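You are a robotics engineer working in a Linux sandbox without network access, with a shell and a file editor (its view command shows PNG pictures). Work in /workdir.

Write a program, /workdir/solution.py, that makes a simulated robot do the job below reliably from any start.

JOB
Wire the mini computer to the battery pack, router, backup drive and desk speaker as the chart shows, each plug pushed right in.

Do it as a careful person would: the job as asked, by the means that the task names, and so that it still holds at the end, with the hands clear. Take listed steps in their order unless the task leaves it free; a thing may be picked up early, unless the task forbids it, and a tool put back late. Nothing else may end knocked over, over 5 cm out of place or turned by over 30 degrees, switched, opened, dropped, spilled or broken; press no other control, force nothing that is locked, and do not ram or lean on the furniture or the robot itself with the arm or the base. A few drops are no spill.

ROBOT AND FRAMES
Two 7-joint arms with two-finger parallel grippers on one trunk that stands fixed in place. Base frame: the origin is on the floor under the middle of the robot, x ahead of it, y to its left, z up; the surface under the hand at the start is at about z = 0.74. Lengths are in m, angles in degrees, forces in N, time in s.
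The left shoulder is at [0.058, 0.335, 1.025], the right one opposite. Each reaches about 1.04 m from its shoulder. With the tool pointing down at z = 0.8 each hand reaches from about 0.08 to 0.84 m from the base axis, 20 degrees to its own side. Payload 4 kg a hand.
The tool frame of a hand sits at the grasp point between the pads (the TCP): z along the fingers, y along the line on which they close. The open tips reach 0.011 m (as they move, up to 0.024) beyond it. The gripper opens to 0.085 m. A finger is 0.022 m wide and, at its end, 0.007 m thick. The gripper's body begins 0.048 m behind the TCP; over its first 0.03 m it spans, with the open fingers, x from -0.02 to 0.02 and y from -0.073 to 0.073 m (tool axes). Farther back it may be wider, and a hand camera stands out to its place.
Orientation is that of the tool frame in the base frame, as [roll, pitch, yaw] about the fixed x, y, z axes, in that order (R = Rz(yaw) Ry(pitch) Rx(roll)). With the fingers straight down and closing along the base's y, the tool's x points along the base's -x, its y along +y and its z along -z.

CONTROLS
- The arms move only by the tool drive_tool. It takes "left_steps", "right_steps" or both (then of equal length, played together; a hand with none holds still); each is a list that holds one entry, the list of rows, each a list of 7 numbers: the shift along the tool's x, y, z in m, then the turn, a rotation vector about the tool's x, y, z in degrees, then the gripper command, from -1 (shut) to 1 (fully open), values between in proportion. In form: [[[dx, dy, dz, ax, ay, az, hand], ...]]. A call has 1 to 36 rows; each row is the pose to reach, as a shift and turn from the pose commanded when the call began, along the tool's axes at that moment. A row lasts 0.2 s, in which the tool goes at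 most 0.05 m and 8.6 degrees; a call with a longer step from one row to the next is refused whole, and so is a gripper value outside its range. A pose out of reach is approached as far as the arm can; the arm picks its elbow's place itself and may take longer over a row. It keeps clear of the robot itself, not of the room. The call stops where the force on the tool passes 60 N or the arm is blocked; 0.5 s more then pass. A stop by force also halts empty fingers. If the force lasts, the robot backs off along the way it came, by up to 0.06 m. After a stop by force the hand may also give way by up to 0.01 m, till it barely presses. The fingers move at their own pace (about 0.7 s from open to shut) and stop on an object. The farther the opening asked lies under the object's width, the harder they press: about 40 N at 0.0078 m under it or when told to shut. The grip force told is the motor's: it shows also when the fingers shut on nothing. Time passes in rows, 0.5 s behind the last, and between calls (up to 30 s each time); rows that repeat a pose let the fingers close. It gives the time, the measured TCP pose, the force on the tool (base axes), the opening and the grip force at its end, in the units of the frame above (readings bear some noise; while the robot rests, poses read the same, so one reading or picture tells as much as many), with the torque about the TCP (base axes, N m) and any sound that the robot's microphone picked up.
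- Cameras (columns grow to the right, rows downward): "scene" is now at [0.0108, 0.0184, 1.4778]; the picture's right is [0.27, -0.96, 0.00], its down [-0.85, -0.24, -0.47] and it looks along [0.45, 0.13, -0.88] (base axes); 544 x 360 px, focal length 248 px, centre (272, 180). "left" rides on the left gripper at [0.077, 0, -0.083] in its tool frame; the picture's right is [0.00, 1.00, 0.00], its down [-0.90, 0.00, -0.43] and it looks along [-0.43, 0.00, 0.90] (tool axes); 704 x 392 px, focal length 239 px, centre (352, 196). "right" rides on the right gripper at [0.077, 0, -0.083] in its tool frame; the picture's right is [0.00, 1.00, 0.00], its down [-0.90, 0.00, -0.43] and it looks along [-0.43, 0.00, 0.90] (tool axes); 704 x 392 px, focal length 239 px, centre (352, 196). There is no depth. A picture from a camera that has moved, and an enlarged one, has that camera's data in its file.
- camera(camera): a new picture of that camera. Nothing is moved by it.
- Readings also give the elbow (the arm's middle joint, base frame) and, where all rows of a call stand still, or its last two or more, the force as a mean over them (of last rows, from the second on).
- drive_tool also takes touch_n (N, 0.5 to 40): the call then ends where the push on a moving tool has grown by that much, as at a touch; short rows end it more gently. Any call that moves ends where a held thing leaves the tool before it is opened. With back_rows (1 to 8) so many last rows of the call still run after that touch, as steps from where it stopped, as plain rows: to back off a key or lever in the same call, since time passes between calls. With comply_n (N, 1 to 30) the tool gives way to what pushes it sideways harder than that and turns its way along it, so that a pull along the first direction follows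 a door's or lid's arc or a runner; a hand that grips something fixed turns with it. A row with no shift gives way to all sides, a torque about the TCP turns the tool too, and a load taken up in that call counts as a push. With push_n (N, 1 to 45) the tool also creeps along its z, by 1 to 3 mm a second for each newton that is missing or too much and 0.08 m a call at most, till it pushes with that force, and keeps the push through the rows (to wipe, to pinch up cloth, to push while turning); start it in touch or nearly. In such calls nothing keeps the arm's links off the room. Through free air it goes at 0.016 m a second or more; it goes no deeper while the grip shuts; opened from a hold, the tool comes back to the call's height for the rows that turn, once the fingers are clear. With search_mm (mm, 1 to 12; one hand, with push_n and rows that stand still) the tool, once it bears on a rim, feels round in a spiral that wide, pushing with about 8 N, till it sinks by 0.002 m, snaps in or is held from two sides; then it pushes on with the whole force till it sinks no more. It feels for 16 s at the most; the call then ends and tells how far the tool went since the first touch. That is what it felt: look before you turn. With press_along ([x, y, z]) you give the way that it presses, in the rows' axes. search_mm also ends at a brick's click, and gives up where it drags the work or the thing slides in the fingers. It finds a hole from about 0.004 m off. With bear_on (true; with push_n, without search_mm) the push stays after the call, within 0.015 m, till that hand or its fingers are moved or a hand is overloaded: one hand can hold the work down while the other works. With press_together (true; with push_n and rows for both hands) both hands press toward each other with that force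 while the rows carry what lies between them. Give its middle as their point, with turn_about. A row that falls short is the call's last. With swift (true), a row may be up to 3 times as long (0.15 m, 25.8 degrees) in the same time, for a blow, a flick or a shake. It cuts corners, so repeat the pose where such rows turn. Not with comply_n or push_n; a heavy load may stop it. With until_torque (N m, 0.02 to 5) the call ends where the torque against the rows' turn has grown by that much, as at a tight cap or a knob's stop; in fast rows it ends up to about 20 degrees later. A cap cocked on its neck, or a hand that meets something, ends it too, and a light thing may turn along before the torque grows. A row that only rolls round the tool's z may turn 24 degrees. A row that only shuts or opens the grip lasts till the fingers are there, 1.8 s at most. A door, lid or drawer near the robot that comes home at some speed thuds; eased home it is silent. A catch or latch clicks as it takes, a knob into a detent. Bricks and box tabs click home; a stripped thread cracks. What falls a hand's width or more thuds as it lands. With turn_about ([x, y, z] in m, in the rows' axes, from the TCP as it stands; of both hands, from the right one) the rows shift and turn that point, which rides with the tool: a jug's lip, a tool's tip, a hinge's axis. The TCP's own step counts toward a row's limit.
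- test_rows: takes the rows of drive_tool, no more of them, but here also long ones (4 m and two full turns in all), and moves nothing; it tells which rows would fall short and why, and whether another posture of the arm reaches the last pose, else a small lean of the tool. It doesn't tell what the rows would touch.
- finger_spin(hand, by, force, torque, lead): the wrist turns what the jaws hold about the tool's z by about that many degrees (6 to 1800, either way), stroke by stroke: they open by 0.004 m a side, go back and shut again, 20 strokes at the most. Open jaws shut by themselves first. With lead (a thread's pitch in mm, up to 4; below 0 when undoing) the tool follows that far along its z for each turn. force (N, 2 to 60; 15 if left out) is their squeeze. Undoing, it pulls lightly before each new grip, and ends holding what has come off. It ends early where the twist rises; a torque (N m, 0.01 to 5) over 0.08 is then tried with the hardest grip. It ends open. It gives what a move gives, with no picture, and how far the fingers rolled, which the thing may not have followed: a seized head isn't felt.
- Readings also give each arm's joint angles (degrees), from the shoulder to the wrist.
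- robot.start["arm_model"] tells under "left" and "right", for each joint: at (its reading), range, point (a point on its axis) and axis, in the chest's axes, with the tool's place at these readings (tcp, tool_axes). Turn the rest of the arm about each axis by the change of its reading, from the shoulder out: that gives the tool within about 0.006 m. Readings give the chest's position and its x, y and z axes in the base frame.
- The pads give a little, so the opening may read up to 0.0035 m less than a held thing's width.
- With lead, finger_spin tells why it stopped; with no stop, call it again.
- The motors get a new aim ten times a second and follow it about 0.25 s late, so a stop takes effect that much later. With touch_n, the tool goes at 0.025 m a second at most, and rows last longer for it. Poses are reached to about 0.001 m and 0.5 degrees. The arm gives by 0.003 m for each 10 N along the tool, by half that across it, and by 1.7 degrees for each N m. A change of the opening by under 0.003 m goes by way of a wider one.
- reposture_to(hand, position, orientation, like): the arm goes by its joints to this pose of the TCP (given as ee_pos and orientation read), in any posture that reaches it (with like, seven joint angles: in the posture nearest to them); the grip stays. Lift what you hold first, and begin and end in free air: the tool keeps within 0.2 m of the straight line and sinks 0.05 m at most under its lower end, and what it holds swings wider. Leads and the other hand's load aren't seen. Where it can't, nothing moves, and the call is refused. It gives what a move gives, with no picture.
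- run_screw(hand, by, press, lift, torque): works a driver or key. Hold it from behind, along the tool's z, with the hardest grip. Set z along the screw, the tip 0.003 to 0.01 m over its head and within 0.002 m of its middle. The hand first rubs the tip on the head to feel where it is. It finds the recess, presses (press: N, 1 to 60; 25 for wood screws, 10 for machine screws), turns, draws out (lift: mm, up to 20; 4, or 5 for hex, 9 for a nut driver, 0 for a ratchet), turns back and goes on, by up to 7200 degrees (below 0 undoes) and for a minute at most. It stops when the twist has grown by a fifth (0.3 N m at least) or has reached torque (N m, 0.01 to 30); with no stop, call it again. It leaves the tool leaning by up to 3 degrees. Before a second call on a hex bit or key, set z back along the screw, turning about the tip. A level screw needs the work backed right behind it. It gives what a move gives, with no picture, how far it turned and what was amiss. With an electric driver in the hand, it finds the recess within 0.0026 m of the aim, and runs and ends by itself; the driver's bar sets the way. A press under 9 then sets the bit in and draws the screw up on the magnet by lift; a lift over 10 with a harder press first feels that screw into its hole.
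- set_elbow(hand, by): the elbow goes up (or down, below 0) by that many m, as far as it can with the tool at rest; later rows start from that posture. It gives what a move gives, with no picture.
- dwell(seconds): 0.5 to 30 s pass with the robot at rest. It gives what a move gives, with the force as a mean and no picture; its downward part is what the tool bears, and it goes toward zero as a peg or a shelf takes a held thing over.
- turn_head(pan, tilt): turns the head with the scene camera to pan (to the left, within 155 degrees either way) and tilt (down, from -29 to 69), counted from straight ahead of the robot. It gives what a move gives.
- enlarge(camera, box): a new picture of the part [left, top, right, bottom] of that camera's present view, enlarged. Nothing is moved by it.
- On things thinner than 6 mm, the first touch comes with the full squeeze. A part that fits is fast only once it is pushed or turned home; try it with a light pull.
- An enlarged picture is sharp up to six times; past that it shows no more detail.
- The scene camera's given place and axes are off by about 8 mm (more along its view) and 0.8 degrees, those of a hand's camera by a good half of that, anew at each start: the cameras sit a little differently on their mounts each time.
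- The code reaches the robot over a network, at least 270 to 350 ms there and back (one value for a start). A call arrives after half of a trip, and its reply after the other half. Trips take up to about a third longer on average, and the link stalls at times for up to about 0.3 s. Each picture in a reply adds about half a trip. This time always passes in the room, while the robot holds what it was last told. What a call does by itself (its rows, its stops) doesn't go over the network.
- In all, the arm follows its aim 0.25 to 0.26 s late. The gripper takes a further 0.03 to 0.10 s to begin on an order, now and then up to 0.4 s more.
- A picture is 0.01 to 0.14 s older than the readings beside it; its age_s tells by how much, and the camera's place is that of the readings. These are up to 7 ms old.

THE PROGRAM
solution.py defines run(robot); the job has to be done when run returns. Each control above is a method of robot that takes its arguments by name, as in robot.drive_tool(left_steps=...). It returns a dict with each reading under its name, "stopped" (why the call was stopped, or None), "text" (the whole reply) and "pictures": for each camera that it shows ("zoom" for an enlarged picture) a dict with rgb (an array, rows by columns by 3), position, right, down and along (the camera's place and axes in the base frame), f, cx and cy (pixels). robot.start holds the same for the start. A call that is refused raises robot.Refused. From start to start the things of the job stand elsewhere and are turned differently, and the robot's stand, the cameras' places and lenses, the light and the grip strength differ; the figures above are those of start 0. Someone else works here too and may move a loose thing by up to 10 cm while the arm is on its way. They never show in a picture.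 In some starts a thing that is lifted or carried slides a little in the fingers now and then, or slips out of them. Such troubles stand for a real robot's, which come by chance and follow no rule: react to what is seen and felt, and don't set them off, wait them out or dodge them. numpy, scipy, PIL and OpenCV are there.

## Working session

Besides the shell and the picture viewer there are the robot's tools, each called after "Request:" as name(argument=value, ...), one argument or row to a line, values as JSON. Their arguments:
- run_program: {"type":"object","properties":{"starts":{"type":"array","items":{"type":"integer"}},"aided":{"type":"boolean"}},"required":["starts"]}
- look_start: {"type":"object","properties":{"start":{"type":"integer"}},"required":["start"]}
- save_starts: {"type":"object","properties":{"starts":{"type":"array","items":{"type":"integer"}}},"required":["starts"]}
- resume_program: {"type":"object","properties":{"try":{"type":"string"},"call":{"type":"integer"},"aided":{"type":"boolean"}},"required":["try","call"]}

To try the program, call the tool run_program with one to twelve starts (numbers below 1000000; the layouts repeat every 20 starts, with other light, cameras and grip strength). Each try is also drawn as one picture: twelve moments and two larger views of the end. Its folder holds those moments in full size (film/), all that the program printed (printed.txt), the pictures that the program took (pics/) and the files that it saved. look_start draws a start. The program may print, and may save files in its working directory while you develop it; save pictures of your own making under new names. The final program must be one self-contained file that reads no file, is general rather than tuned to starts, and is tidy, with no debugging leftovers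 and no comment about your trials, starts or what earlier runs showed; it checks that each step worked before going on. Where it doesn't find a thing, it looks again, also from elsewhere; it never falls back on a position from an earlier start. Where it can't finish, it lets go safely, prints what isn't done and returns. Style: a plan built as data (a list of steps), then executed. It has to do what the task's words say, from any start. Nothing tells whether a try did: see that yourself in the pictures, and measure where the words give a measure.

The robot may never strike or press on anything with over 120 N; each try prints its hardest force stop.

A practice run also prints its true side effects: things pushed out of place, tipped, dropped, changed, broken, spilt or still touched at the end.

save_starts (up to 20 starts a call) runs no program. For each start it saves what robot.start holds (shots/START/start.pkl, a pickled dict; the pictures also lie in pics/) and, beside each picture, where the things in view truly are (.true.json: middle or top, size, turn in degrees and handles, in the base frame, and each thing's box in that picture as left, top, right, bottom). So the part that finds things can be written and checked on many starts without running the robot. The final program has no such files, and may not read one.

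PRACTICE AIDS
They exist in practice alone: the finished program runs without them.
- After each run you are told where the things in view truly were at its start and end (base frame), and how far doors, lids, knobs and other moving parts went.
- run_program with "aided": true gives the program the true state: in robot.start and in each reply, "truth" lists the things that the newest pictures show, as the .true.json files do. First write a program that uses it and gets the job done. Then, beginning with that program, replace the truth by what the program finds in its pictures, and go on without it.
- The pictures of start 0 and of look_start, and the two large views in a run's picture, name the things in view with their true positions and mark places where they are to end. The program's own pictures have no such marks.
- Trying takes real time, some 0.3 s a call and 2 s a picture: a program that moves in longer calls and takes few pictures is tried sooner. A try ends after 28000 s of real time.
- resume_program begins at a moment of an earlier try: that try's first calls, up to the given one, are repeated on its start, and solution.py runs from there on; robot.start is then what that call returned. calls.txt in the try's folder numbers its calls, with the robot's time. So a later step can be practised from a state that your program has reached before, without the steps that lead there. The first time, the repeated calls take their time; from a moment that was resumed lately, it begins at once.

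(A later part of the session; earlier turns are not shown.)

```bash
cd /workdir && sed -n 480,905p core.py
```

```text
    return np.clip(result, 0, 1).astype(np.float32)


def edge_image(view, lead, desk, shaded):
    """An image that falls by about 1 across the outline of a lead's plug, also in front of a dark device."""
    image, brightness = likeness(view.colours, lead, desk), view.colours[..., 2] - desk[2]
    if lead == "power":
        return image - brightness / 0.3
    if lead == "data" and not shaded:   # pink that is darker than the desk is then a mirror image
        return np.clip((brightness + 0.2) / 0.45, 0, image)
    return image


def outline(view, plug):
    """Points on the outline of a plug's coloured parts, in its own frame, and their outward normals."""
    solids = plug_solids(plug.lead)
    pixels = [view.project(plug.placed(corners)).astype(np.float32) for corners in solids]
    orders = [cv2.convexHull(p, returnPoints=False)[:, 0] for p in pixels]
    spacing = 0.8 * MM / view.pixel_size(plug.middle)
    points, normals = [], []
    for k in (0, 1):
        loop = np.append(orders[k], orders[k][0])
        edges = np.diff(pixels[k][loop], axis=0)
        run = np.append(0, np.cumsum(np.linalg.norm(edges, axis=1)))
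        for at in np.arange(spacing / 2, run[-1], spacing):
            i = np.searchsorted(run, at) - 1
            share = (at - run[i]) / (run[i + 1] - run[i])
            pixel = tuple(map(float, pixels[k][loop[i]] + share * edges[i]))
            if all(cv2.pointPolygonTest(pixels[j][orders[j]], pixel, True) < -spacing for j in range(3) if j != k):
                normal = np.array([edges[i, 1], -edges[i, 0]]) / (run[i + 1] - run[i])
                points.append((1 - share) * solids[k][loop[i]] + share * solids[k][loop[i + 1]])
                normals.append(normal * np.sign(normal @ (pixel - pixels[k].mean(0))))
    return np.array(points), np.array(normals)


def find_edges(image, pixels, normals, reach, depth):
    """Along each normal, how far off the image falls most (all in pixels), and whether it falls enough."""
    step = min(0.5, depth / 2)
    side = max(2, round(depth / step))
    offsets = step * np.arange(-round(reach / step) - side - 1, round(reach / step) + side + 2)
    at = (pixels[:, None] + offsets[:, None] * normals[:, None]).astype(np.float32)
    profiles = cv2.remap(image, at[..., 0], at[..., 1], cv2.INTER_LINEAR, borderMode=cv2.BORDER_REPLICATE)
    falls = ndimage.correlate1d(profiles, np.sign(np.arange(side, -side - 1, -1)) / side)[:, side:-side]
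    places = offsets[side:-side]
    best = 1 + (np.minimum(falls, 1 + 0.05 * falls) - 0.15 * np.abs(places) / reach)[:, 1:-1].argmax(1)
    before, fall, after = (falls[np.arange(len(best)), best + k] for k in (-1, 0, 1))
    peak = np.clip((after - before) / np.maximum(2 * (2 * fall - before - after), 1e-6), -1, 1)
    return places[best] + step * peak, fall > 0.45


def fit_plug(view, image, plug, slack, reaches=(4.0, 2.0, 1.0)):
    """Fit a plug's outline to an image of its colour; also gives the share of the outline that was found.

    slack tells how far it is likely to be off along its x, y, z (mm) and about them (degrees).
    A seventh unknown takes up how far the colour spreads beyond the outline.
    """
    size = view.pixel_size(plug.middle) / MM
    slack = np.append(slack, 0.2 + 0.3 * size)
    free = slack > 0

    def changed(x):
        change = np.zeros(7)
        change[free] = x
        axes = plug.axes @ Rotation.from_rotvec(change[3:6], degrees=True).as_matrix()
        return Plug(plug.lead, plug.middle + plug.axes @ change[:3] * MM + plug.shape.body * MM / 2 * axes[:, 0], axes)

    x, share = np.zeros(free.sum()), 0.0
    for reach in reaches:
        points, normals = outline(view, changed(x))
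        pixels = view.project(changed(x).placed(points)) + x[-1] / size * normals
        offsets, found = find_edges(image, pixels, normals, max(reach / size, 2), max(1.0 / size, 1.5))
        if found.sum() < 10:
            return plug, 0.0
        edges = (pixels + offsets[:, None] * normals)[found]

        def misses(trial):
            gaps = (view.project(changed(trial).placed(points[found])) - edges) * normals[found]
            return np.append(size * gaps.sum(1) + trial[-1], 0.5 * trial / slack[free])

        bounds = [[*np.full(len(x) - 1, sign * np.inf), spread] for sign, spread in ((-1, -0.2), (1, 0.5 + size))]
        fit = least_squares(misses, x, bounds=bounds, loss="soft_l1", f_scale=max(0.15, 0.4 * size))
        x = fit.x
        share = np.sum(np.abs(fit.fun[:found.sum()]) < 0.5 + 0.7 * size) / len(points)
    return changed(x), float(share)


def fit_tilt(view, image, level):
    """A lying plug with the tilt that a bent cable may give it; a slight one is taken for none."""
    plug = level
    for _ in range(3):
        fit, share = fit_plug(view, image, plug, (3, 3, 0, 0, 8, 5), (2.5, 1.0))
        z = lying_plug(fit.lead, fit.middle, fit.yaw, fit.pitch).middle[2]
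        plug = lying_plug(fit.lead, view.on_level(view.project(fit.middle), z), fit.yaw, fit.pitch)
    return plug if abs(plug.pitch) > 4.5 and share > 0.7 else level


class DeskMap:
    """A picture as seen from straight above, at the height of a lying plug; rows run along y."""

    def __init__(self, view, low, high, step):
        self.view, self.step = view, step
        self.corner = np.array([low[0], low[1], DESK_Z + 5 * MM])
        self.shape = round((high[1] - low[1]) / step), round((high[0] - low[0]) / step)

    def flatten(self, image, outside=0):
        return self.view.flatten(image.astype(np.float32), self.corner, [self.step, 0, 0], [0, self.step, 0],
                                 self.shape, outside)

    def point(self, row, column):
        return self.corner + self.step * np.array([column, row, 0])

    def read(self, flat, points):
        """The values of a flattened image at an array of points."""
        places = (points - self.corner)[..., 1::-1] / self.step
        return ndimage.map_coordinates(flat, np.moveaxis(places, -1, 0), order=1)


def desk_colour(view, computer):
    """The usual colour of the desk before the devices."""
    patch = DeskMap(view, (computer.x - 0.2, computer.y - 0.35), (computer.x - 0.03, computer.y + 0.35), 3 * MM)
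    colours = patch.flatten(view.colours).reshape(-1, 3)
    return np.median(colours[colours[:, 2] > 1], 0)


def plug_kernel(lead, yaw, step):
    """Weights that favour a plug's body and cable with nothing of their colour beside or before them."""
    shape = PLUGS[lead]
    grid = np.arange(-round(42 * MM / step), round(42 * MM / step) + 1) * step / MM
    c, s, _ = ahead(yaw)
    x, y = c * grid + s * grid[:, None], np.abs(c * grid[:, None] - s * grid)
    half, wide = shape.body / 2, shape.width / 2
    zones = (((np.abs(x) < half - 1) & (y < wide - 0.5), 1.0),
             ((x < -half) & (x > -half - 22) & (y < 2.2), 0.4),
             ((np.abs(x) < half) & (y > wide + 5) & (y < wide + 10), -0.5),
             ((x > half + 6) & (x < half + 18) & (y < wide + 3), -0.5),
             ((x < -half - 8) & (x > -half - 24) & (y > 6) & (y < 12), -0.5))
    return sum(zone * weight / zone.sum() for zone, weight in zones).astype(np.float32) / 1.4


def spot_plugs(view, image, lead, low, high):
    """The plugs of a lead that lie within a rectangle of the desk, each with a score, best first."""
    desk = DeskMap(view, low, high, 1.5 * MM)
    flat = desk.flatten(image)
    yaws = np.arange(-180, 180, 15)
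    responses = np.array([cv2.filter2D(flat, -1, plug_kernel(lead, yaw, desk.step), borderType=cv2.BORDER_CONSTANT)
                          for yaw in yaws])
    best = responses.max(0)
    peaks = np.argwhere((best == ndimage.maximum_filter(best, 15)) & (best > 0.4))
    found = []
    for row, column in sorted(peaks, key=lambda peak: -best[tuple(peak)])[:6]:
        guess = lying_plug(lead, desk.point(row, column), yaws[responses[:, row, column].argmax()])
        plug, share = fit_plug(view, image, guess, (5, 5, 0, 0, 0, 15))
        found.append(((share + best[row, column]) / 2, plug))
    return sorted(found, key=lambda entry: -entry[0])


@dataclass(frozen=True, eq=False)
class Hold:
    """A place on a lying lead for the fingers: its point and heading, the lead's width, the tips' height."""
    point: np.ndarray
    yaw: float
    width: float
    height: float = 0.0

    @property
    def opening(self):
        return self.width + 0.012

    @property
    def room_needed(self):
        return self.opening / 2 + 0.009


def body_hold(plug):
    return Hold(plug.placed(np.array([-HOLD_BACK, 0, -plug.shape.height / 2]) * MM), plug.yaw, plug.shape.width * MM)


class Surroundings:
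    """How much room other cables and plugs leave round a lying plug, in a picture from above it."""

    def __init__(self, view, plug, images):
        self.plug = plug
        self.map = DeskMap(view, plug.middle - 0.2, plug.middle + 0.2, MM)
        self.cable = self.trace(cv2.GaussianBlur(self.map.flatten(images[plug.lead]), (0, 0), 1.5))
        taken = self.map.flatten(np.max(list(images.values()), 0), outside=1) > 0.5
        points = self.map.point(0, 0) + MM * np.dstack([*np.indices(self.map.shape)[::-1], np.zeros(self.map.shape)])
        local = (points - plug.nose) @ plug.axes / MM
        lane = (np.abs(local[..., 1]) < plug.shape.width / 2 + 3) & (local[..., 0] < plug.shape.tip + 3)
        tip, own = lane & (local[..., 0] > -3), lane & (local[..., 0] > -plug.shape.body - plug.shape.sleeve - 3)
        for hold in self.cable:
            own |= np.linalg.norm(points - hold.point, axis=2) < 7 * MM
        foreign = self.map.flatten(np.max([images[lead] for lead in PLUGS if lead != plug.lead], 0)) > 0.5
        taken = (ndimage.binary_opening(taken & ~own, np.ones((2, 2)))
                 | ndimage.binary_opening(foreign & ~tip, np.ones((3, 3))))
        self.room = ndimage.distance_transform_edt(~taken) * MM if taken.any() else np.ones(self.map.shape)

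    def trace(self, own):
        """Holds along the plug's own cable, from the sleeve on."""
        shape = self.plug.shape
        holds = [Hold(self.plug.along(-shape.body - shape.sleeve), self.plug.yaw, CABLE_WIDTH)]
        while len(holds) < 22:
            yaws = holds[-1].yaw + np.arange(-16, 17, 2)
            rays = holds[-1].point - np.array([np.outer([4, 8, 12], MM * ahead(yaw)) for yaw in yaws])
            seen = self.map.read(own, rays).mean(1) - 0.004 * np.abs(yaws - holds[-1].yaw)
            step = holds[-1].point - 6 * MM * ahead(yaws[seen.argmax()])
            holds.append(Hold(step, yaws[seen.argmax()], CABLE_WIDTH))
        return holds

    def spare(self, hold):
        """How much more room there is round a hold than the fingers need."""
        span = hold.point + np.outer([-9, 0, 6], MM * ahead(hold.yaw))
        return self.map.read(self.room, span).min() - hold.room_needed

    def spare_to_lift(self, plug):
        """The same for a plug that is to be lifted, whose tip must come up freely as well."""
        tip = plug.along(np.array([0, plug.shape.tip]))
        return min(self.spare(body_hold(plug)), self.map.read(self.room, tip).min() - 0.011)

    @cached_property
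    def free_holds(self):
        """The holds on the plug and its cable that have room, the roomy ones near the plug first."""
        holds = [hold for hold in (body_hold(self.plug), *self.cable[3:14]) if self.spare(hold) > -MM]
        return sorted(holds, key=lambda hold: -min(self.spare(hold), 2 * MM))

    def better_place(self, hold, room, suits, toward):
        """Where to slide the plug by a hold: a near place that suits and has this room, best toward a point."""
        def cost(shift, plug):
            way = self.map.read(self.room, hold.point + np.outer(np.linspace(0, 1, 32), shift))
            crossing = (np.maximum.accumulate(np.minimum(way, hold.room_needed)) - way).max()
            spare = self.spare_to_lift(plug)
            return (np.linalg.norm(shift) + 0.4 * abs(plug.middle[1] - toward[1])
                    + 8 * max(0.010 - spare, 0) + 2 * max(room - spare, 0) + 15 * max(crossing, 0))

        turned = turn("z", np.clip(self.plug.yaw, -30, 30) - self.plug.yaw)
        places = []
        for shift in map(np.array, product(np.arange(-12, 13) / 100, np.arange(-12, 13) / 100, [0.0])):
            plug = self.plug.carried(hold.point + shift - turned @ hold.point, turned)
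            if np.linalg.norm(shift) > 0.015:
                places.append((cost(shift, plug) + (not suits(plug)), plug))
        return min(places, key=lambda place: place[0])[1]

# ---------------------------------------------------------------- the arms

FULL_OPENING = 0.085
FINGER_WIDTH = 0.022
FINGER_THICKNESS = 0.0075
MOST_ROWS = 36
SHOULDER = np.array([0.058, 0.335, 1.025])
WRIST = np.array([0.0, 0.0, -0.31])     # in the tool frame
EASY_POSTURE = [-35.0, 30.0, -80.0, 95.0, 35.0, 80.0, 125.0]    # elbow up and out, no joint near its end


class Trouble(Exception):
    """A step went wrong; its caller may try it again."""


def finger_reach(opening):
    """How far the finger tips lie beyond the TCP."""
    return np.sqrt(0.0571 ** 2 - (opening / 2 - 0.0049) ** 2) - 0.0328


def hand_boxes(opening):
    """Boxes (low corner, high corner) in the tool frame that enclose a hand; the fingers come first."""
    tip, inner = finger_reach(opening), opening / 2
    one_side = [((-0.011, inner, tip - 0.038), (0.011, inner + FINGER_THICKNESS, tip)),
                ((-0.010, inner, tip - 0.038), (0.010, inner + 0.015, tip - 0.007)),
                ((-0.014, inner, tip - 0.060), (0.014, inner + 0.030, tip - 0.032)),
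                ((-0.020, inner / 2, tip - 0.075), (0.020, min(inner + 0.055, 0.073), tip - 0.052))]
    mirrored = [((low[0], -high[1], low[2]), (high[0], -low[1], high[2])) for low, high in one_side]
    return np.array(one_side + mirrored + [((-0.020, -0.070, -0.090), (0.020, 0.070, -0.048)),
                                           ((-0.040, -0.045, -0.140), (0.040, 0.045, -0.080)),
                                           ((-0.047, -0.047, -0.300), (0.085, 0.047, -0.140)),
                                           ((0.040, -0.025, -0.115), (0.100, 0.025, -0.062))])


def box_corners(box):
    return np.array(list(product(*box.T)))


@lru_cache
def hand_points(opening):
    """Points on the surface of a hand, in the tool frame."""
    clouds = []
    for low, high in hand_boxes(opening):
        grid = np.array(list(product(*(np.linspace(a, b, int((b - a) / 0.014) + 2) for a, b in zip(low, high)))))
        clouds.append(grid[(np.isclose(grid, low) | np.isclose(grid, high)).any(1)])
    return np.vstack(clouds)


@dataclass(frozen=True, eq=False)
class Pose:
    position: np.ndarray
    axes: np.ndarray

    def shifted(self, shift):
        return Pose(self.position + shift, self.axes)

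    def raised_to(self, z):
        return self.shifted(max(0.0, z - self.position[2]) * UP)

    def placed(self, points):
        return self.position + points @ self.axes.T

    def row_to(self, other):
        """The shift and turn from this pose to another, along this one's axes."""
        turned = Rotation.from_matrix(self.axes.T @ other.axes).as_rotvec(degrees=True)
        return np.append(self.axes.T @ (other.position - self.position), turned)

    def toward(self, other, share):
        row = share * self.row_to(other)
        return Pose(self.placed(row[:3]), self.axes @ Rotation.from_rotvec(row[3:], degrees=True).as_matrix())


def between(poses, step, degrees):
    """Poses along the straight lines through these, no farther apart than step and degrees."""
    for start, end in zip(poses, poses[1:]):
        row = start.row_to(end)
        count = int(np.ceil(max(np.linalg.norm(row[:3]) / step, np.linalg.norm(row[3:]) / degrees) - 0.01))
        yield from (start.toward(end, (k + 1) / count) for k in range(count))


class Arm:
    """One arm with its gripper and camera. Both arms share the newest readings."""

    def __init__(self, robot, side, readings):
        self.robot, self.side, self.readings = robot, side, readings
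        self.sign = 1 if side == "left" else -1
        self.opening = FULL_OPENING
        self.mount = np.zeros(6)
        self.heard = ""
        self.first_pose, self.first_picture = self.pose, robot.start["pictures"][side]

    @property
    def pose(self):
        position, angles = (self.readings[f"{self.side}_{name}"] for name in ("ee_pos", "orientation"))
        return Pose(np.array(position), turn("xyz", *angles))

    @property
    def force(self):
        return np.array(self.readings.get(f"{self.side}_mean force", self.readings[f"{self.side}_force"]))

    @property
    def width(self):
        return self.readings[f"{self.side}_gripper_width"]

    def steps(self, rows):
        command = 2 * self.opening / FULL_OPENING - 1
        return {f"{self.side}_steps": [[[*map(float, row), float(command)] for row in rows]]}

    def drive(self, rows, **options):
        """Play rows; gives why they were stopped, if they were."""
        return self.take_in(self.robot.drive_tool(**self.steps(rows), **options))

    def reposture(self, pose):
        """Go by the joints to a pose high above the desk, ending in an easy posture."""
        orientation = Rotation.from_matrix(pose.axes).as_euler("xyz", degrees=True)
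        self.take_in(self.robot.reposture_to(hand=self.side, position=pose.position.tolist(),
                                             orientation=orientation.tolist(), like=EASY_POSTURE))

    def take_in(self, reply):
        self.readings.clear()
        self.readings.update(reply)
        self.heard += " ".join(line for line in reply["text"].splitlines() if line.startswith("heard"))
        return reply["stopped"]

    def unstretched(self, pose):
        """A pose, drawn back toward the robot if it would need the elbow almost straight."""
        shoulder = SHOULDER * [1, self.sign, 1]
        while np.linalg.norm(pose.placed(WRIST) - shoulder) > 0.69 and pose.position[0] > 0.4:
            pose = pose.shifted([-0.005, 0, 0])
        return pose

    def reaches(self, poses):
        rows = [self.pose.row_to(pose) for pose in poses]
        return "every row is in reach" in self.robot.test_rows(**self.steps(rows))["text"]

    def follow(self, poses, step=0.04, degrees=7.5, rest=1, **options):
        """Go through these poses in free air."""
        path = list(between([self.pose, *poses], step, degrees)) or [poses[-1]]
        path += [path[-1]] * rest
        for first in range(0, len(path), MOST_ROWS):
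            stopped = self.drive([self.pose.row_to(pose) for pose in path[first:first + MOST_ROWS]], **options)
            if stopped:
                raise Trouble(f"the {self.side} arm was stopped: {stopped}")
        miss = self.pose.row_to(poses[-1])
        if np.linalg.norm(miss[:3]) > 0.012 or np.linalg.norm(miss[3:]) > 5:
            raise Trouble(f"the {self.side} arm fell short of its aim")

    def settle(self, pose, along=None, within=0.4 * MM, tries=3):
        """Work off the last small error; one along the given direction doesn't count."""
        for _ in range(tries):
            miss = pose.position - self.pose.position
            if along is not None:
                miss -= along * (miss @ along)
            if np.linalg.norm(miss) < within:
                break
            self.drive([self.pose.row_to(pose)] * 2)

    def nudge(self, shift, rows=1, rest=2, **options):
        """Shift the commanded pose, whatever the arm has given under load."""
        row = np.append(self.pose.axes.T @ shift, np.zeros(3))
        return self.drive([row * min(1.0, (k + 1) / rows) for k in range(rows + rest)], **options)

    def grip(self, opening):
        self.opening = opening
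        self.drive([np.zeros(6)] * 2)

    def view_of(self, picture):
        fingers = [self.pose.placed(box_corners(box)) for box in hand_boxes(self.width)[:8]]
        return View(picture, self.mount, fingers)

    def look(self, at=None, zoom=1.0):
        """A new picture, enlarged round a point if one is given."""
        if at is None:
            return self.view_of(self.robot.camera(camera=self.side)["pictures"][self.side])
        first = self.first_pose
        pixel = View(self.first_picture, self.mount).project(first.placed((at - self.pose.position) @ self.pose.axes))
        size = np.array(self.first_picture["rgb"].shape[1::-1])
        corner = np.clip(pixel - size / zoom / 2, 0, size - size / zoom)
        box = [float(value) for value in (*corner, *(corner + size / zoom))]
        return self.view_of(self.robot.enlarge(camera=self.side, box=box)["pictures"]["zoom"])


# ---------------------------------------------------------------- the job

LEAN = 16.0             # the fingers lean toward the tip, so that the hand stays off the device
```

```bash
cd /workdir && sed -n 905,1400p core.py
```

```text
LEAN = 16.0             # the fingers lean toward the tip, so that the hand stays off the device
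CARRY_HEIGHT = 0.068    # a carried plug passes over the leads that are already in
LOOK_HEIGHT = 0.175     # a hand that only looks stays above the tallest device
STAND_OFF = 0.020       # from the tip to the socket, for the last look
MOUTH = 0.003           # a tip that is deeper than this is guided by the socket
SNAG = 4.5              # a lead that is moved pulls less than this, unless it has caught on something
AIMS = ((0, 0), (0, 0), (0, 1.3), (0, -1.3), (1.3, 0), (-1.3, 0))   # mm to the left and up, tried in turn


def grasp_pose(hold, lean=LEAN, turned=0.0):
    """Where the hand takes a hold, with the lower corners of its finger tips on the desk."""
    axes = tool_axes(hold.yaw + turned, lean)
    tips = np.array([*hold.point[:2], DESK_Z + FINGER_WIDTH / 2 * abs(np.sin(np.radians(lean)))])
    return Pose(tips - finger_reach(hold.width) * axes[:, 2], axes)


def in_hand(plug, pose):
    return plug.seen_from(pose.position, pose.axes)


def pose_for(held, plug):
    """The hand's pose that puts a plug held in it at the place of another."""
    axes = plug.axes @ held.axes.T
    return Pose(plug.nose - axes @ held.nose, axes)


class Job:
    """What is known of the desk, and the steps of the work. An end is a device's name and a socket's label."""

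    def __init__(self, robot):
        readings = dict(robot.start)
        self.arms = {side: Arm(robot, side, readings) for side in ("left", "right")}
        self.mishaps = (Trouble, robot.Refused, ValueError, cv2.error)
        self.devices = {}
        self.desk_colour = {}
        self.seated = set()
        self.untouched = set()  # ends that were seen seated since a lead was last gripped
        self.phantoms = []      # places where a closer look found no plug
        self.awkward = False    # the last plug could not be taken or carried from where it lay

    def socket(self, end):
        return self.devices[end[0]].socket(end[1])

    def seat(self, end):
        return seated_plug(self.devices[end[0]], end[1])

    def other(self, arm):
        return self.arms["right" if arm.side == "left" else "left"]

    # ---- getting about

    def clearance(self, poses, opening):
        points = np.vstack([pose.placed(hand_points(round(opening, 3))) for pose in poses])
        points = points[points[:, 2] < DESK_Z + 0.2]
        return min([device.distance(points).min(initial=1.0) for device in self.devices.values()], default=1.0)

    def route(self, start, goal, opening, lowest=DESK_Z + 0.085):
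        """A way that goes up, over and down, as low as keeps clear of the devices."""
        wanted = min(0.012, self.clearance([start, goal], opening) - MM)
        for z, back in product(np.arange(lowest, DESK_Z + 0.25, 0.04), (0.0, 0.05)):
            way = [start, *(pose.raised_to(z).shifted([-back, 0, 0]) for pose in (start, goal)), goal]
            if self.clearance(list(between(way, 0.015, 8)) or [goal], opening) >= wanted:
                return way[1:]
        raise Trouble("there is no clear way for the hand")

    def rest_pose(self, arm):
        middle = self.devices[COMPUTER].y if self.devices else 0.0
        return Pose(np.array([0.45, middle / 2 + arm.sign * 0.5, 1.06]), tool_axes(arm.sign * 45, 0))

    def park(self, arm):
        rest = self.rest_pose(arm)
        if np.linalg.norm(arm.pose.position - rest.position) > 0.06:
            arm.follow(self.route(arm.pose, rest, arm.opening, DESK_Z + 0.2), rest=0)

    def go(self, arm, goal, opening):
        """Take an empty hand somewhere, with the other one out of its way."""
        self.park(self.other(arm))
        way = self.route(arm.pose, goal, max(arm.opening, opening))
        arm.opening = opening
        arm.follow(way)

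    def go_to_look(self, arm, position, yaw, lean):
        self.go(arm, arm.unstretched(Pose(position, tool_axes(yaw, lean))), FULL_OPENING)

    def let_go(self, arm):
        """Take the load off the fingers, open them a little and draw them back."""
        arm.nudge(arm.force * 0.4 * MM)
        arm.grip(min(arm.width + 0.012, FULL_OPENING))
        arm.follow([arm.pose.shifted(-0.05 * arm.pose.axes[:, 2])], step=0.015, rest=0)

    def withdraw(self):
        """Bring both hands to rest, empty and in an easy posture, from wherever they are."""
        for arm in self.arms.values():
            with suppress(*self.mishaps):
                if arm.opening == 0:
                    self.let_go(arm)
            with suppress(*self.mishaps):
                self.park(arm)
            with suppress(*self.mishaps):
                if arm.pose.position[2] > DESK_Z + 0.25:
                    arm.reposture(self.rest_pose(arm))

    # ---- finding the devices

    def survey(self):
        """Find all devices from afar, with more pictures and a wider search while one is missing."""
        views = []
        for x, y, lean, *search in ((0.38, 0.19, 35, 0.05, 9), (0.36, 0.30, 40, 0.12, 9), (0.44, 0.10, 25, 0.12, 24)):
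            for arm in self.arms.values():
                arm.reposture(Pose(np.array([x, arm.sign * y - 0.03, 1.0]), tool_axes(0, lean)))
                views.append(arm.look())
                arm.reposture(self.rest_pose(arm))
            devices = spot_devices(views[-4:], *search)
            if len(devices) == len(FRONTS):
                break
        if COMPUTER not in devices:
            raise Trouble("the computer is not to be seen")
        self.devices.update(devices)

    def calibrate(self, side):
        """Work out how a hand's camera sits, from the computer's sockets seen from four sides."""
        arm, sightings = self.arms[side], []
        computer = self.devices[COMPUTER]
        for turned, lean, back, up in ((0, 0, 0.06, 0.21), (-30 * arm.sign, 10, 0.10, 0.15),
                                       (0, 28, 0.075, 0.125), (20 * arm.sign, 10, 0.10, 0.15)):
            yaw = computer.yaw + turned
            self.go_to_look(arm, computer.point(0.0, up) - back * ahead(yaw), yaw, lean)
            if side not in self.desk_colour:
                self.desk_colour[side] = desk_colour(arm.look(), computer)
            sightings += sight_sockets(arm.look(computer.point(0.0), 1.5).picture, computer)
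        if len(sightings) < 12:
            self.park(arm)
            self.survey()
            raise Trouble("too few of the computer's sockets were seen")
        mount, computer, miss = solve_mount(sightings, computer)
        if miss > 0.3:
            raise Trouble("the pictures of the computer's sockets don't agree")
        arm.mount, self.devices[COMPUTER] = mount, computer

    def locate(self, arm, name, turned=0.0):
        """Look closely at a device's front and note its place; if it isn't there, seek it from afar."""
        for again in (False, True):
            if again:
                self.park(arm)
                self.survey()
            if name in self.devices:
                device = self.devices[name]
                yaw = device.yaw + turned
                self.go_to_look(arm, device.point(0.0, LOOK_HEIGHT) - 0.06 * ahead(yaw), yaw, 12)
                view = arm.look(device.point(0.0, 0.04), 2.2 if name == COMPUTER else 2.8)
                _, device = search_device(view, device, 0.035, 0.03, range(-9, 10, 3), 1.0, ABOVE_PLUGS)
                for step in (1.0, 0.5):
                    score, device = refine_device(view, device, step, ABOVE_PLUGS)
                if score > 0.48:
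                    self.devices[name] = device
                    return view
        raise Trouble(f"the {name} is not to be seen")

    def aim_at_socket(self, view, end):
        """Set a device's place by where a picture shows its empty socket; tells whether it does."""
        device = self.devices[end[0]]
        pixel = find_socket(view, device, end[1])
        if pixel is not None:
            shift = view.on_level(pixel, DESK_Z + SOCKET_HEIGHT) - self.socket(end)
            self.devices[end[0]] = replace(device, x=device.x + shift[0], y=device.y + shift[1])
        return pixel is not None

    def examine(self, arm, end):
        """Whether a socket has its plug right in or is empty; a plug that is partly in is pushed home."""
        for turned in (0, -15 * arm.sign, 15 * arm.sign):
            view = self.locate(arm, end[0], turned)
            seat = self.seat(end)
            image = edge_image(view, seat.lead, self.desk_colour[arm.side], shaded=False)
            fits = (fit_plug(view, image, replace(seat, nose=seat.along(-out)), (6, 1.5, 0, 0, 0, 4), (6, 3, 1.5, 1))
                    for out in (0, 8))
            plug, share = max(fits, key=lambda fit: fit[1])
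            if share < 0.6:
                if self.aim_at_socket(view, end):
                    return False
            elif (seat.nose - plug.nose) @ seat.axes[:, 0] < 3 * MM:
                self.seated.add(end)
                self.untouched.add(end)
                return True
            else:
                self.reseat(arm, plug, end)
        raise Trouble(f"the {end[0]}'s {end[1]} socket is neither empty nor rightly filled")

    # ---- finding the plugs

    def lead_images(self, arm, view):
        """Where a picture shows the colour of each lead, leaving out fingers and devices."""
        shown = ~view.covered([*view.fingers, *(device.corners for device in self.devices.values())], 3 * MM)
        return {lead: likeness(view.colours, lead, self.desk_colour[arm.side]) * shown for lead in PLUGS}

    def beyond_row(self, plug):
        """How far a plug lies to the side of the row of devices, out where other things are kept."""
        sides = [device.y for device in self.devices.values()]
        return max(min(sides) - plug.middle[1], plug.middle[1] - max(sides))

    def loose_plugs(self, arm, view, lead, middle, half):
        """The loose plugs of a lead that a picture shows within a rectangle of the desk, the clearest first."""
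        found = spot_plugs(view, self.lead_images(arm, view)[lead], lead, middle[:2] - half, middle[:2] + half)
        seated = [view.on_level(view.project(point), DESK_Z + 5 * MM) for end in CHART[lead] if end in self.seated
                  for point in self.seat(end).along(np.arange(0, -60, -8))]
        return [plug for score, plug in found if score > 0.58 and self.beyond_row(plug) < 0.17
                and all(np.linalg.norm(plug.middle - point) > 0.012 for point in seated)]

    def plug_near(self, arm, view, plug, within):
        """The plug that a picture shows near where one was seen."""
        for found in self.loose_plugs(arm, view, plug.lead, plug.middle, within + 0.04):
            if np.linalg.norm(found.middle - plug.middle) < within:
                return found
        self.phantoms.append(plug.middle)
        raise Trouble(f"the {plug.lead} plug is no longer where it was seen")

    def pair_up(self, arm, lead, ends):
        """The loose plugs with an empty socket each, so that the lead doesn't cross itself; the nearest first."""
        def doubts(plug):
            return sum(np.linalg.norm(plug.middle - place) < 0.01 for place in self.phantoms)

        x, y = self.devices[COMPUTER].x, np.mean([self.socket(end)[1] for end in CHART[lead]])
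        plugs = []
        for aside, lean in ((0.0, 0), (0.0, -20), (0.15, -10), (-0.15, -10)):
            self.go_to_look(arm, np.array([x - 0.09, y + aside, 0.99]), 0, lean)
            for plug in self.loose_plugs(arm, arm.look(), lead, np.array([x - 0.17, y + aside]), np.array([0.2, 0.34])):
                if all(np.linalg.norm(plug.middle - known.middle) > 0.03 for known in plugs):
                    plugs.append(plug)
            if sum(not doubts(plug) for plug in plugs) >= len(ends):
                break
        if not plugs:
            raise Trouble(f"no loose {lead} plug is to be seen")
        plugs = sorted(sorted(plugs, key=doubts)[:len(ends)], key=lambda plug: plug.middle[1])
        ends = sorted(ends, key=lambda end: self.socket(end)[1])
        pairs = zip(plugs, ends) if len(plugs) == len(ends) else product(plugs, ends)
        return sorted(pairs, key=lambda pair: np.linalg.norm(pair[0].tip - self.socket(pair[1])))[:len(plugs)]

    def look_down(self, arm, plug):
        """See from above what lies round a plug; one that a cable hides from here counts as where it was seen."""
        x, y, _ = plug.along(-25)
        self.go_to_look(arm, np.array([max(x + 0.058, 0.40), y, DESK_Z + LOOK_HEIGHT]), 0, -12)
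        view = arm.look(plug.along(-25), 1.3)
        images = self.lead_images(arm, view)
        try:
            return Surroundings(view, self.plug_near(arm, view, plug, 0.02), images)
        except Trouble:
            around = Surroundings(view, plug, images)
            if around.spare(body_hold(plug)) > -0.005:
                raise
            return around

    # ---- taking a plug

    def can_take(self, arm, grasp, hold):
        beyond = grasp.shifted([-0.008, 0, -0.003])
        return (self.clearance([grasp, grasp.shifted(0.05 * UP)], hold.opening) > 0.008
                and arm.reaches([grasp.shifted(0.1 * UP), beyond]))

    def is_handy(self, plug):
        """Whether a plug lies before the row of devices, neither close to one nor to the robot."""
        return (plug.middle[0] > 0.40 and self.beyond_row(plug) < 0
                and all(plug.tip[0] < device.x and device.distance(plug.tip) > 0.05
                        for device in self.devices.values()))

    def is_ready(self, arm, around):
        """Whether a hand can grip a plug's body where it lies."""
        hold = body_hold(around.plug)
        return around.spare(hold) > 0 and abs(hold.yaw) < 60 and self.can_take(arm, grasp_pose(hold), hold)

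    def choose(self, arm, lead, ends):
        """The plug to go on with, with what lies round it, and its socket; one that is buried comes last."""
        for plug, end in self.pair_up(arm, lead, ends):
            around = self.look_down(arm, plug)
            if around.free_holds:
                break
        return around, end

    def prepare(self, arm, lead, ends):
        """Choose a plug and slide it, farther each time, until the hand can take it."""
        around, end = self.choose(arm, lead, ends)
        for room in (0.012, 0.024, 0.036):
            if not self.awkward and self.is_ready(arm, around):
                break
            self.awkward = False
            self.slide(arm, around, end, room)
            around, end = self.choose(arm, lead, ends)
        return around, end

    def slide(self, arm, around, end, room):
        """Move a plug over the desk by any hold, hand and slant that will do.

        With no room anywhere it is taken by the top of its body, where no other cable gets pinched.
        """
        for hold in (*around.free_holds, replace(body_hold(around.plug), height=CABLE_WIDTH)):
            place = around.better_place(hold, room, self.is_handy, self.socket(end))
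            for hand, turned, lean in product((arm, self.other(arm)), (0, 180), (0, -15, 15)):
                grasp = grasp_pose(hold, lean, turned)
                release = pose_for(in_hand(around.plug, grasp), place)
                if self.can_take(hand, grasp, hold) and self.can_take(hand, release, hold):
                    self.go(hand, grasp.shifted(0.05 * UP), hold.opening)
                    self.close_on(hand, grasp, hold)
                    self.drag(hand, release)
                    self.set_down(hand)
                    return
        raise Trouble(f"no hand can get at the {around.plug.lead} plug")

    def drag(self, arm, goal):
        arm.follow([pose.shifted(0.008 * UP) for pose in (arm.pose, goal)], step=0.008, degrees=4, touch_n=SNAG)

    def close_on(self, arm, grasp, hold):
        """Feel for the desk on both sides of a hold and shut the fingers at its height."""
        arm.follow([grasp.shifted(0.03 * UP), grasp.shifted(0.016 * UP)], step=0.015)
        arm.settle(grasp.shifted(0.016 * UP), UP, 0.7 * MM)
        arm.nudge(-0.02 * UP, rows=10, rest=0, touch_n=3)
        self.awkward = True
        self.untouched.clear()
        rise = grasp.position[2] + hold.height - arm.pose.position[2]
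        if rise < -3 * MM:
            raise Trouble("the fingers came down on something")
        if hold.height:
            arm.nudge(rise * UP)
        arm.grip(0.0)
        if not hold.width - 3.5 * MM < arm.width < hold.width + 1.5 * MM:
            raise Trouble("the fingers didn't shut on the lead alone")
        self.awkward = False

    def set_down(self, arm):
        arm.nudge(-0.02 * UP, rows=10, rest=0, touch_n=3)
        self.let_go(arm)

    def pick(self, arm, plug):
        """Grip a lying plug after a last close look; gives its place in the hand."""
        self.go(arm, grasp_pose(body_hold(plug)).shifted(0.05 * UP), body_hold(plug).opening)
        view = arm.look(plug.middle, 3.0)
        plug = fit_tilt(view, self.lead_images(arm, view)[plug.lead], self.plug_near(arm, view, plug, 0.015))
        self.close_on(arm, grasp_pose(body_hold(plug), np.clip(LEAN + plug.pitch, 0, 25)), body_hold(plug))
        across = arm.pose.axes[:, 1]
        middle = plug.middle - across * ((plug.middle - arm.pose.position) @ across)
        yaw = np.degrees(np.arctan2(-across[0], across[1]))
        return in_hand(lying_plug(plug.lead, middle, yaw, plug.pitch), arm.pose)

    # ---- plugging in

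    def before(self, held, end, gap):
        """The hand's pose with the held plug's tip that far before a socket."""
        seat = self.seat(end)
        return pose_for(held, seat).shifted(-(gap + held.shape.tip * MM) * seat.axes[:, 0])

    def carry(self, arm, goal, **options):
        """Take a held plug over the other leads to above a pose."""
        start, goal = (pose.raised_to(DESK_Z + CARRY_HEIGHT + 0.02) for pose in (arm.pose, goal))
        way = [start, *self.route(start, goal, 0.02, start.position[2])]
        arm.follow(way, step=0.02, degrees=6, rest=0, **options)

    def line_up(self, arm, held, end):
        """Hold a plug before its socket and see both in one picture; gives its place in the hand."""
        arm.follow([self.before(held, end, gap) for gap in (STAND_OFF + 0.008, STAND_OFF)], step=0.012)
        plug = held.carried(arm.pose.position, arm.pose.axes)
        view = arm.look(plug.along(-2), 3.8)
        image = edge_image(view, plug.lead, self.desk_colour[arm.side], shaded=True)
        seen, share = fit_plug(view, image, plug, (4, 2, 0, 0, 4, 1), (6, 3, 1.5, 1))
        slip = seen.middle - plug.middle
        if share < 0.4 or abs(slip @ plug.axes[:, 0]) > 3.5 * MM or abs(seen.pitch - plug.pitch) > 7:
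            raise Trouble(f"the {plug.lead} plug has shifted in the fingers")
        if not self.aim_at_socket(view, end):
            raise Trouble(f"the {end[0]}'s {end[1]} socket is no longer where it was seen")
        return replace(held, nose=held.nose + slip @ arm.pose.axes)

    def push(self, arm, mouth, frame):
        """Push a held plug in, from the pose with its tip at the socket's mouth on; tells whether it snapped.

        Up to the mouth the hand keeps to its line; from there on it gives way to the socket.
        """
        arm.heard, rest = "", arm.force
        for _ in range(24):
            offset, force = (arm.pose.position - mouth.position) @ frame, (arm.force - rest) @ frame
            guided = offset[0] > MOUTH
            if "snap" in arm.heard or -force[0] > (25 if guided else 6) or offset[0] > 0.05:
                break
            aside = np.clip(0.15 * MM * force if guided else -0.7 * offset, -MM, MM)
            if arm.nudge(frame @ [0.0035 if guided else 0.0025, *aside[1:]], rows=2):
                break
        return "snap" in arm.heard

    def insert(self, arm, held, end):
        """Bring a held plug into its socket, aiming a little differently each time that it meets the rim."""
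        self.awkward = True
        self.carry(arm, self.before(held, end, 0.05), touch_n=SNAG)
        self.awkward = False
        for aim in AIMS:
            seen = self.line_up(arm, held, end)
            frame = self.seat(end).axes
            mouth = self.before(seen, end, 0.0).shifted(frame @ [0, *aim] * MM)
            near = mouth.shifted(-0.003 * frame[:, 0])
            arm.follow([mouth.shifted(-0.008 * frame[:, 0])], step=0.007)
            arm.follow([near], step=0.005)
            arm.settle(near, frame[:, 0])
            if self.push(arm, mouth, frame):
                return
        raise Trouble(f"the {held.lead} plug doesn't go into the {end[0]}")

    def put_back(self, arm, end, grasp):
        """Draw a plug that is still held away from its socket and lay it down."""
        if arm.width > 0.005:
            arm.follow([arm.pose.shifted(-0.035 * self.seat(end).axes[:, 0])], step=0.008, rest=0)
            self.carry(arm, grasp)
            arm.follow([grasp.shifted(0.014 * UP)], step=0.015)
            self.set_down(arm)

    def plug_in(self, arm, around, end):
        """Take a plug, draw its tip from under any cable before lifting it, and put it into a socket."""
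        held, grasp = self.pick(arm, around.plug), arm.pose
        if around.spare_to_lift(around.plug) < 0:
            grasp = pose_for(held, around.better_place(body_hold(around.plug), 0.012, self.is_handy, self.socket(end)))
            self.drag(arm, grasp)
        try:
            self.insert(arm, held, end)
        except self.mishaps:
            self.put_back(arm, end, grasp)
            raise
        self.let_go(arm)

    def reseat(self, arm, plug, end):
        """Push home a plug that is partly in; one that hangs loosely or won't go is laid on the desk."""
        seat = self.seat(end)
        lying = lying_plug(plug.lead, seat.along(-90), seat.yaw)
        grasp = grasp_pose(body_hold(lying))
        pose = pose_for(in_hand(lying, grasp), plug).shifted(-0.006 * UP)   # a deep grip, as the plug may droop
        self.go(arm, pose.shifted(-0.05 * pose.axes[:, 2]), body_hold(plug).opening)
        arm.follow([pose], step=0.01)
        arm.grip(0.0)
        self.untouched.clear()
        guided = np.linalg.norm(plug.nose - seat.nose) < 0.008
        if guided and self.push(arm, pose.shifted(-2 * MOUTH * seat.axes[:, 0]), seat.axes):
            self.let_go(arm)
        else:
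            self.put_back(arm, end, grasp)
            raise Trouble(f"the {plug.lead} plug was only partly in the {end[0]}")

    def wire(self, lead):
        """Plug in both ends of a lead; an end counts once a picture shows it right in, with the hand off it."""
        y = np.mean([self.devices[name].y for name, _ in CHART[lead] if name in self.devices])
        arm = self.arms["left" if y > self.devices[COMPUTER].y else "right"]
        for _ in range(4):
            empty = [end for end in CHART[lead] if end not in self.seated and not self.examine(arm, end)]
            if not empty:
                return
            self.plug_in(arm, *self.prepare(arm, lead, empty))
        raise Trouble(f"a {lead} plug doesn't stay in")

    def recheck(self, lead):
        """Work on other leads can tug at this one: look at its ends again after it, and mend them if need be."""
        self.seated -= set(CHART[lead]) - self.untouched
        self.wire(lead)


# ---------------------------------------------------------------- the plan

@dataclass(frozen=True)
class Step:
    action: callable
    subjects: tuple = ()
    attempts: int = 3
    vital: bool = False


PLAN = [
    Step(Job.survey, vital=True),
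    *(Step(Job.calibrate, (side,), vital=True) for side in ("right", "left")),
    Step(Job.withdraw),
    Step(Job.survey),   # once more, now with calibrated cameras
    *(Step(Job.wire, (lead,), attempts=8) for lead in CHART),
    *(Step(Job.recheck, (lead,), attempts=4) for _ in range(2) for lead in CHART),
]


def carry_out(job, step):
    """Try a step until it works or its attempts are used up; tells whether it worked."""
    for _ in range(step.attempts):
        try:
            step.action(job, *step.subjects)
            return True
        except job.mishaps as mishap:
            print(step.action.__name__, *step.subjects, "-", mishap)
            job.withdraw()
    return False


def run(robot):
    job = Job(robot)
    for step in PLAN:
        if not carry_out(job, step) and step.vital:
            break
    job.withdraw()
    missing = [f"the {lead} plug is not in the {name}'s {label} socket"
               for lead, ends in CHART.items() for name, label in ends if (name, label) not in job.seated]
    print("Not done: " + "; ".join(missing) if missing else "Done: all four leads are plugged in at both ends.")
```

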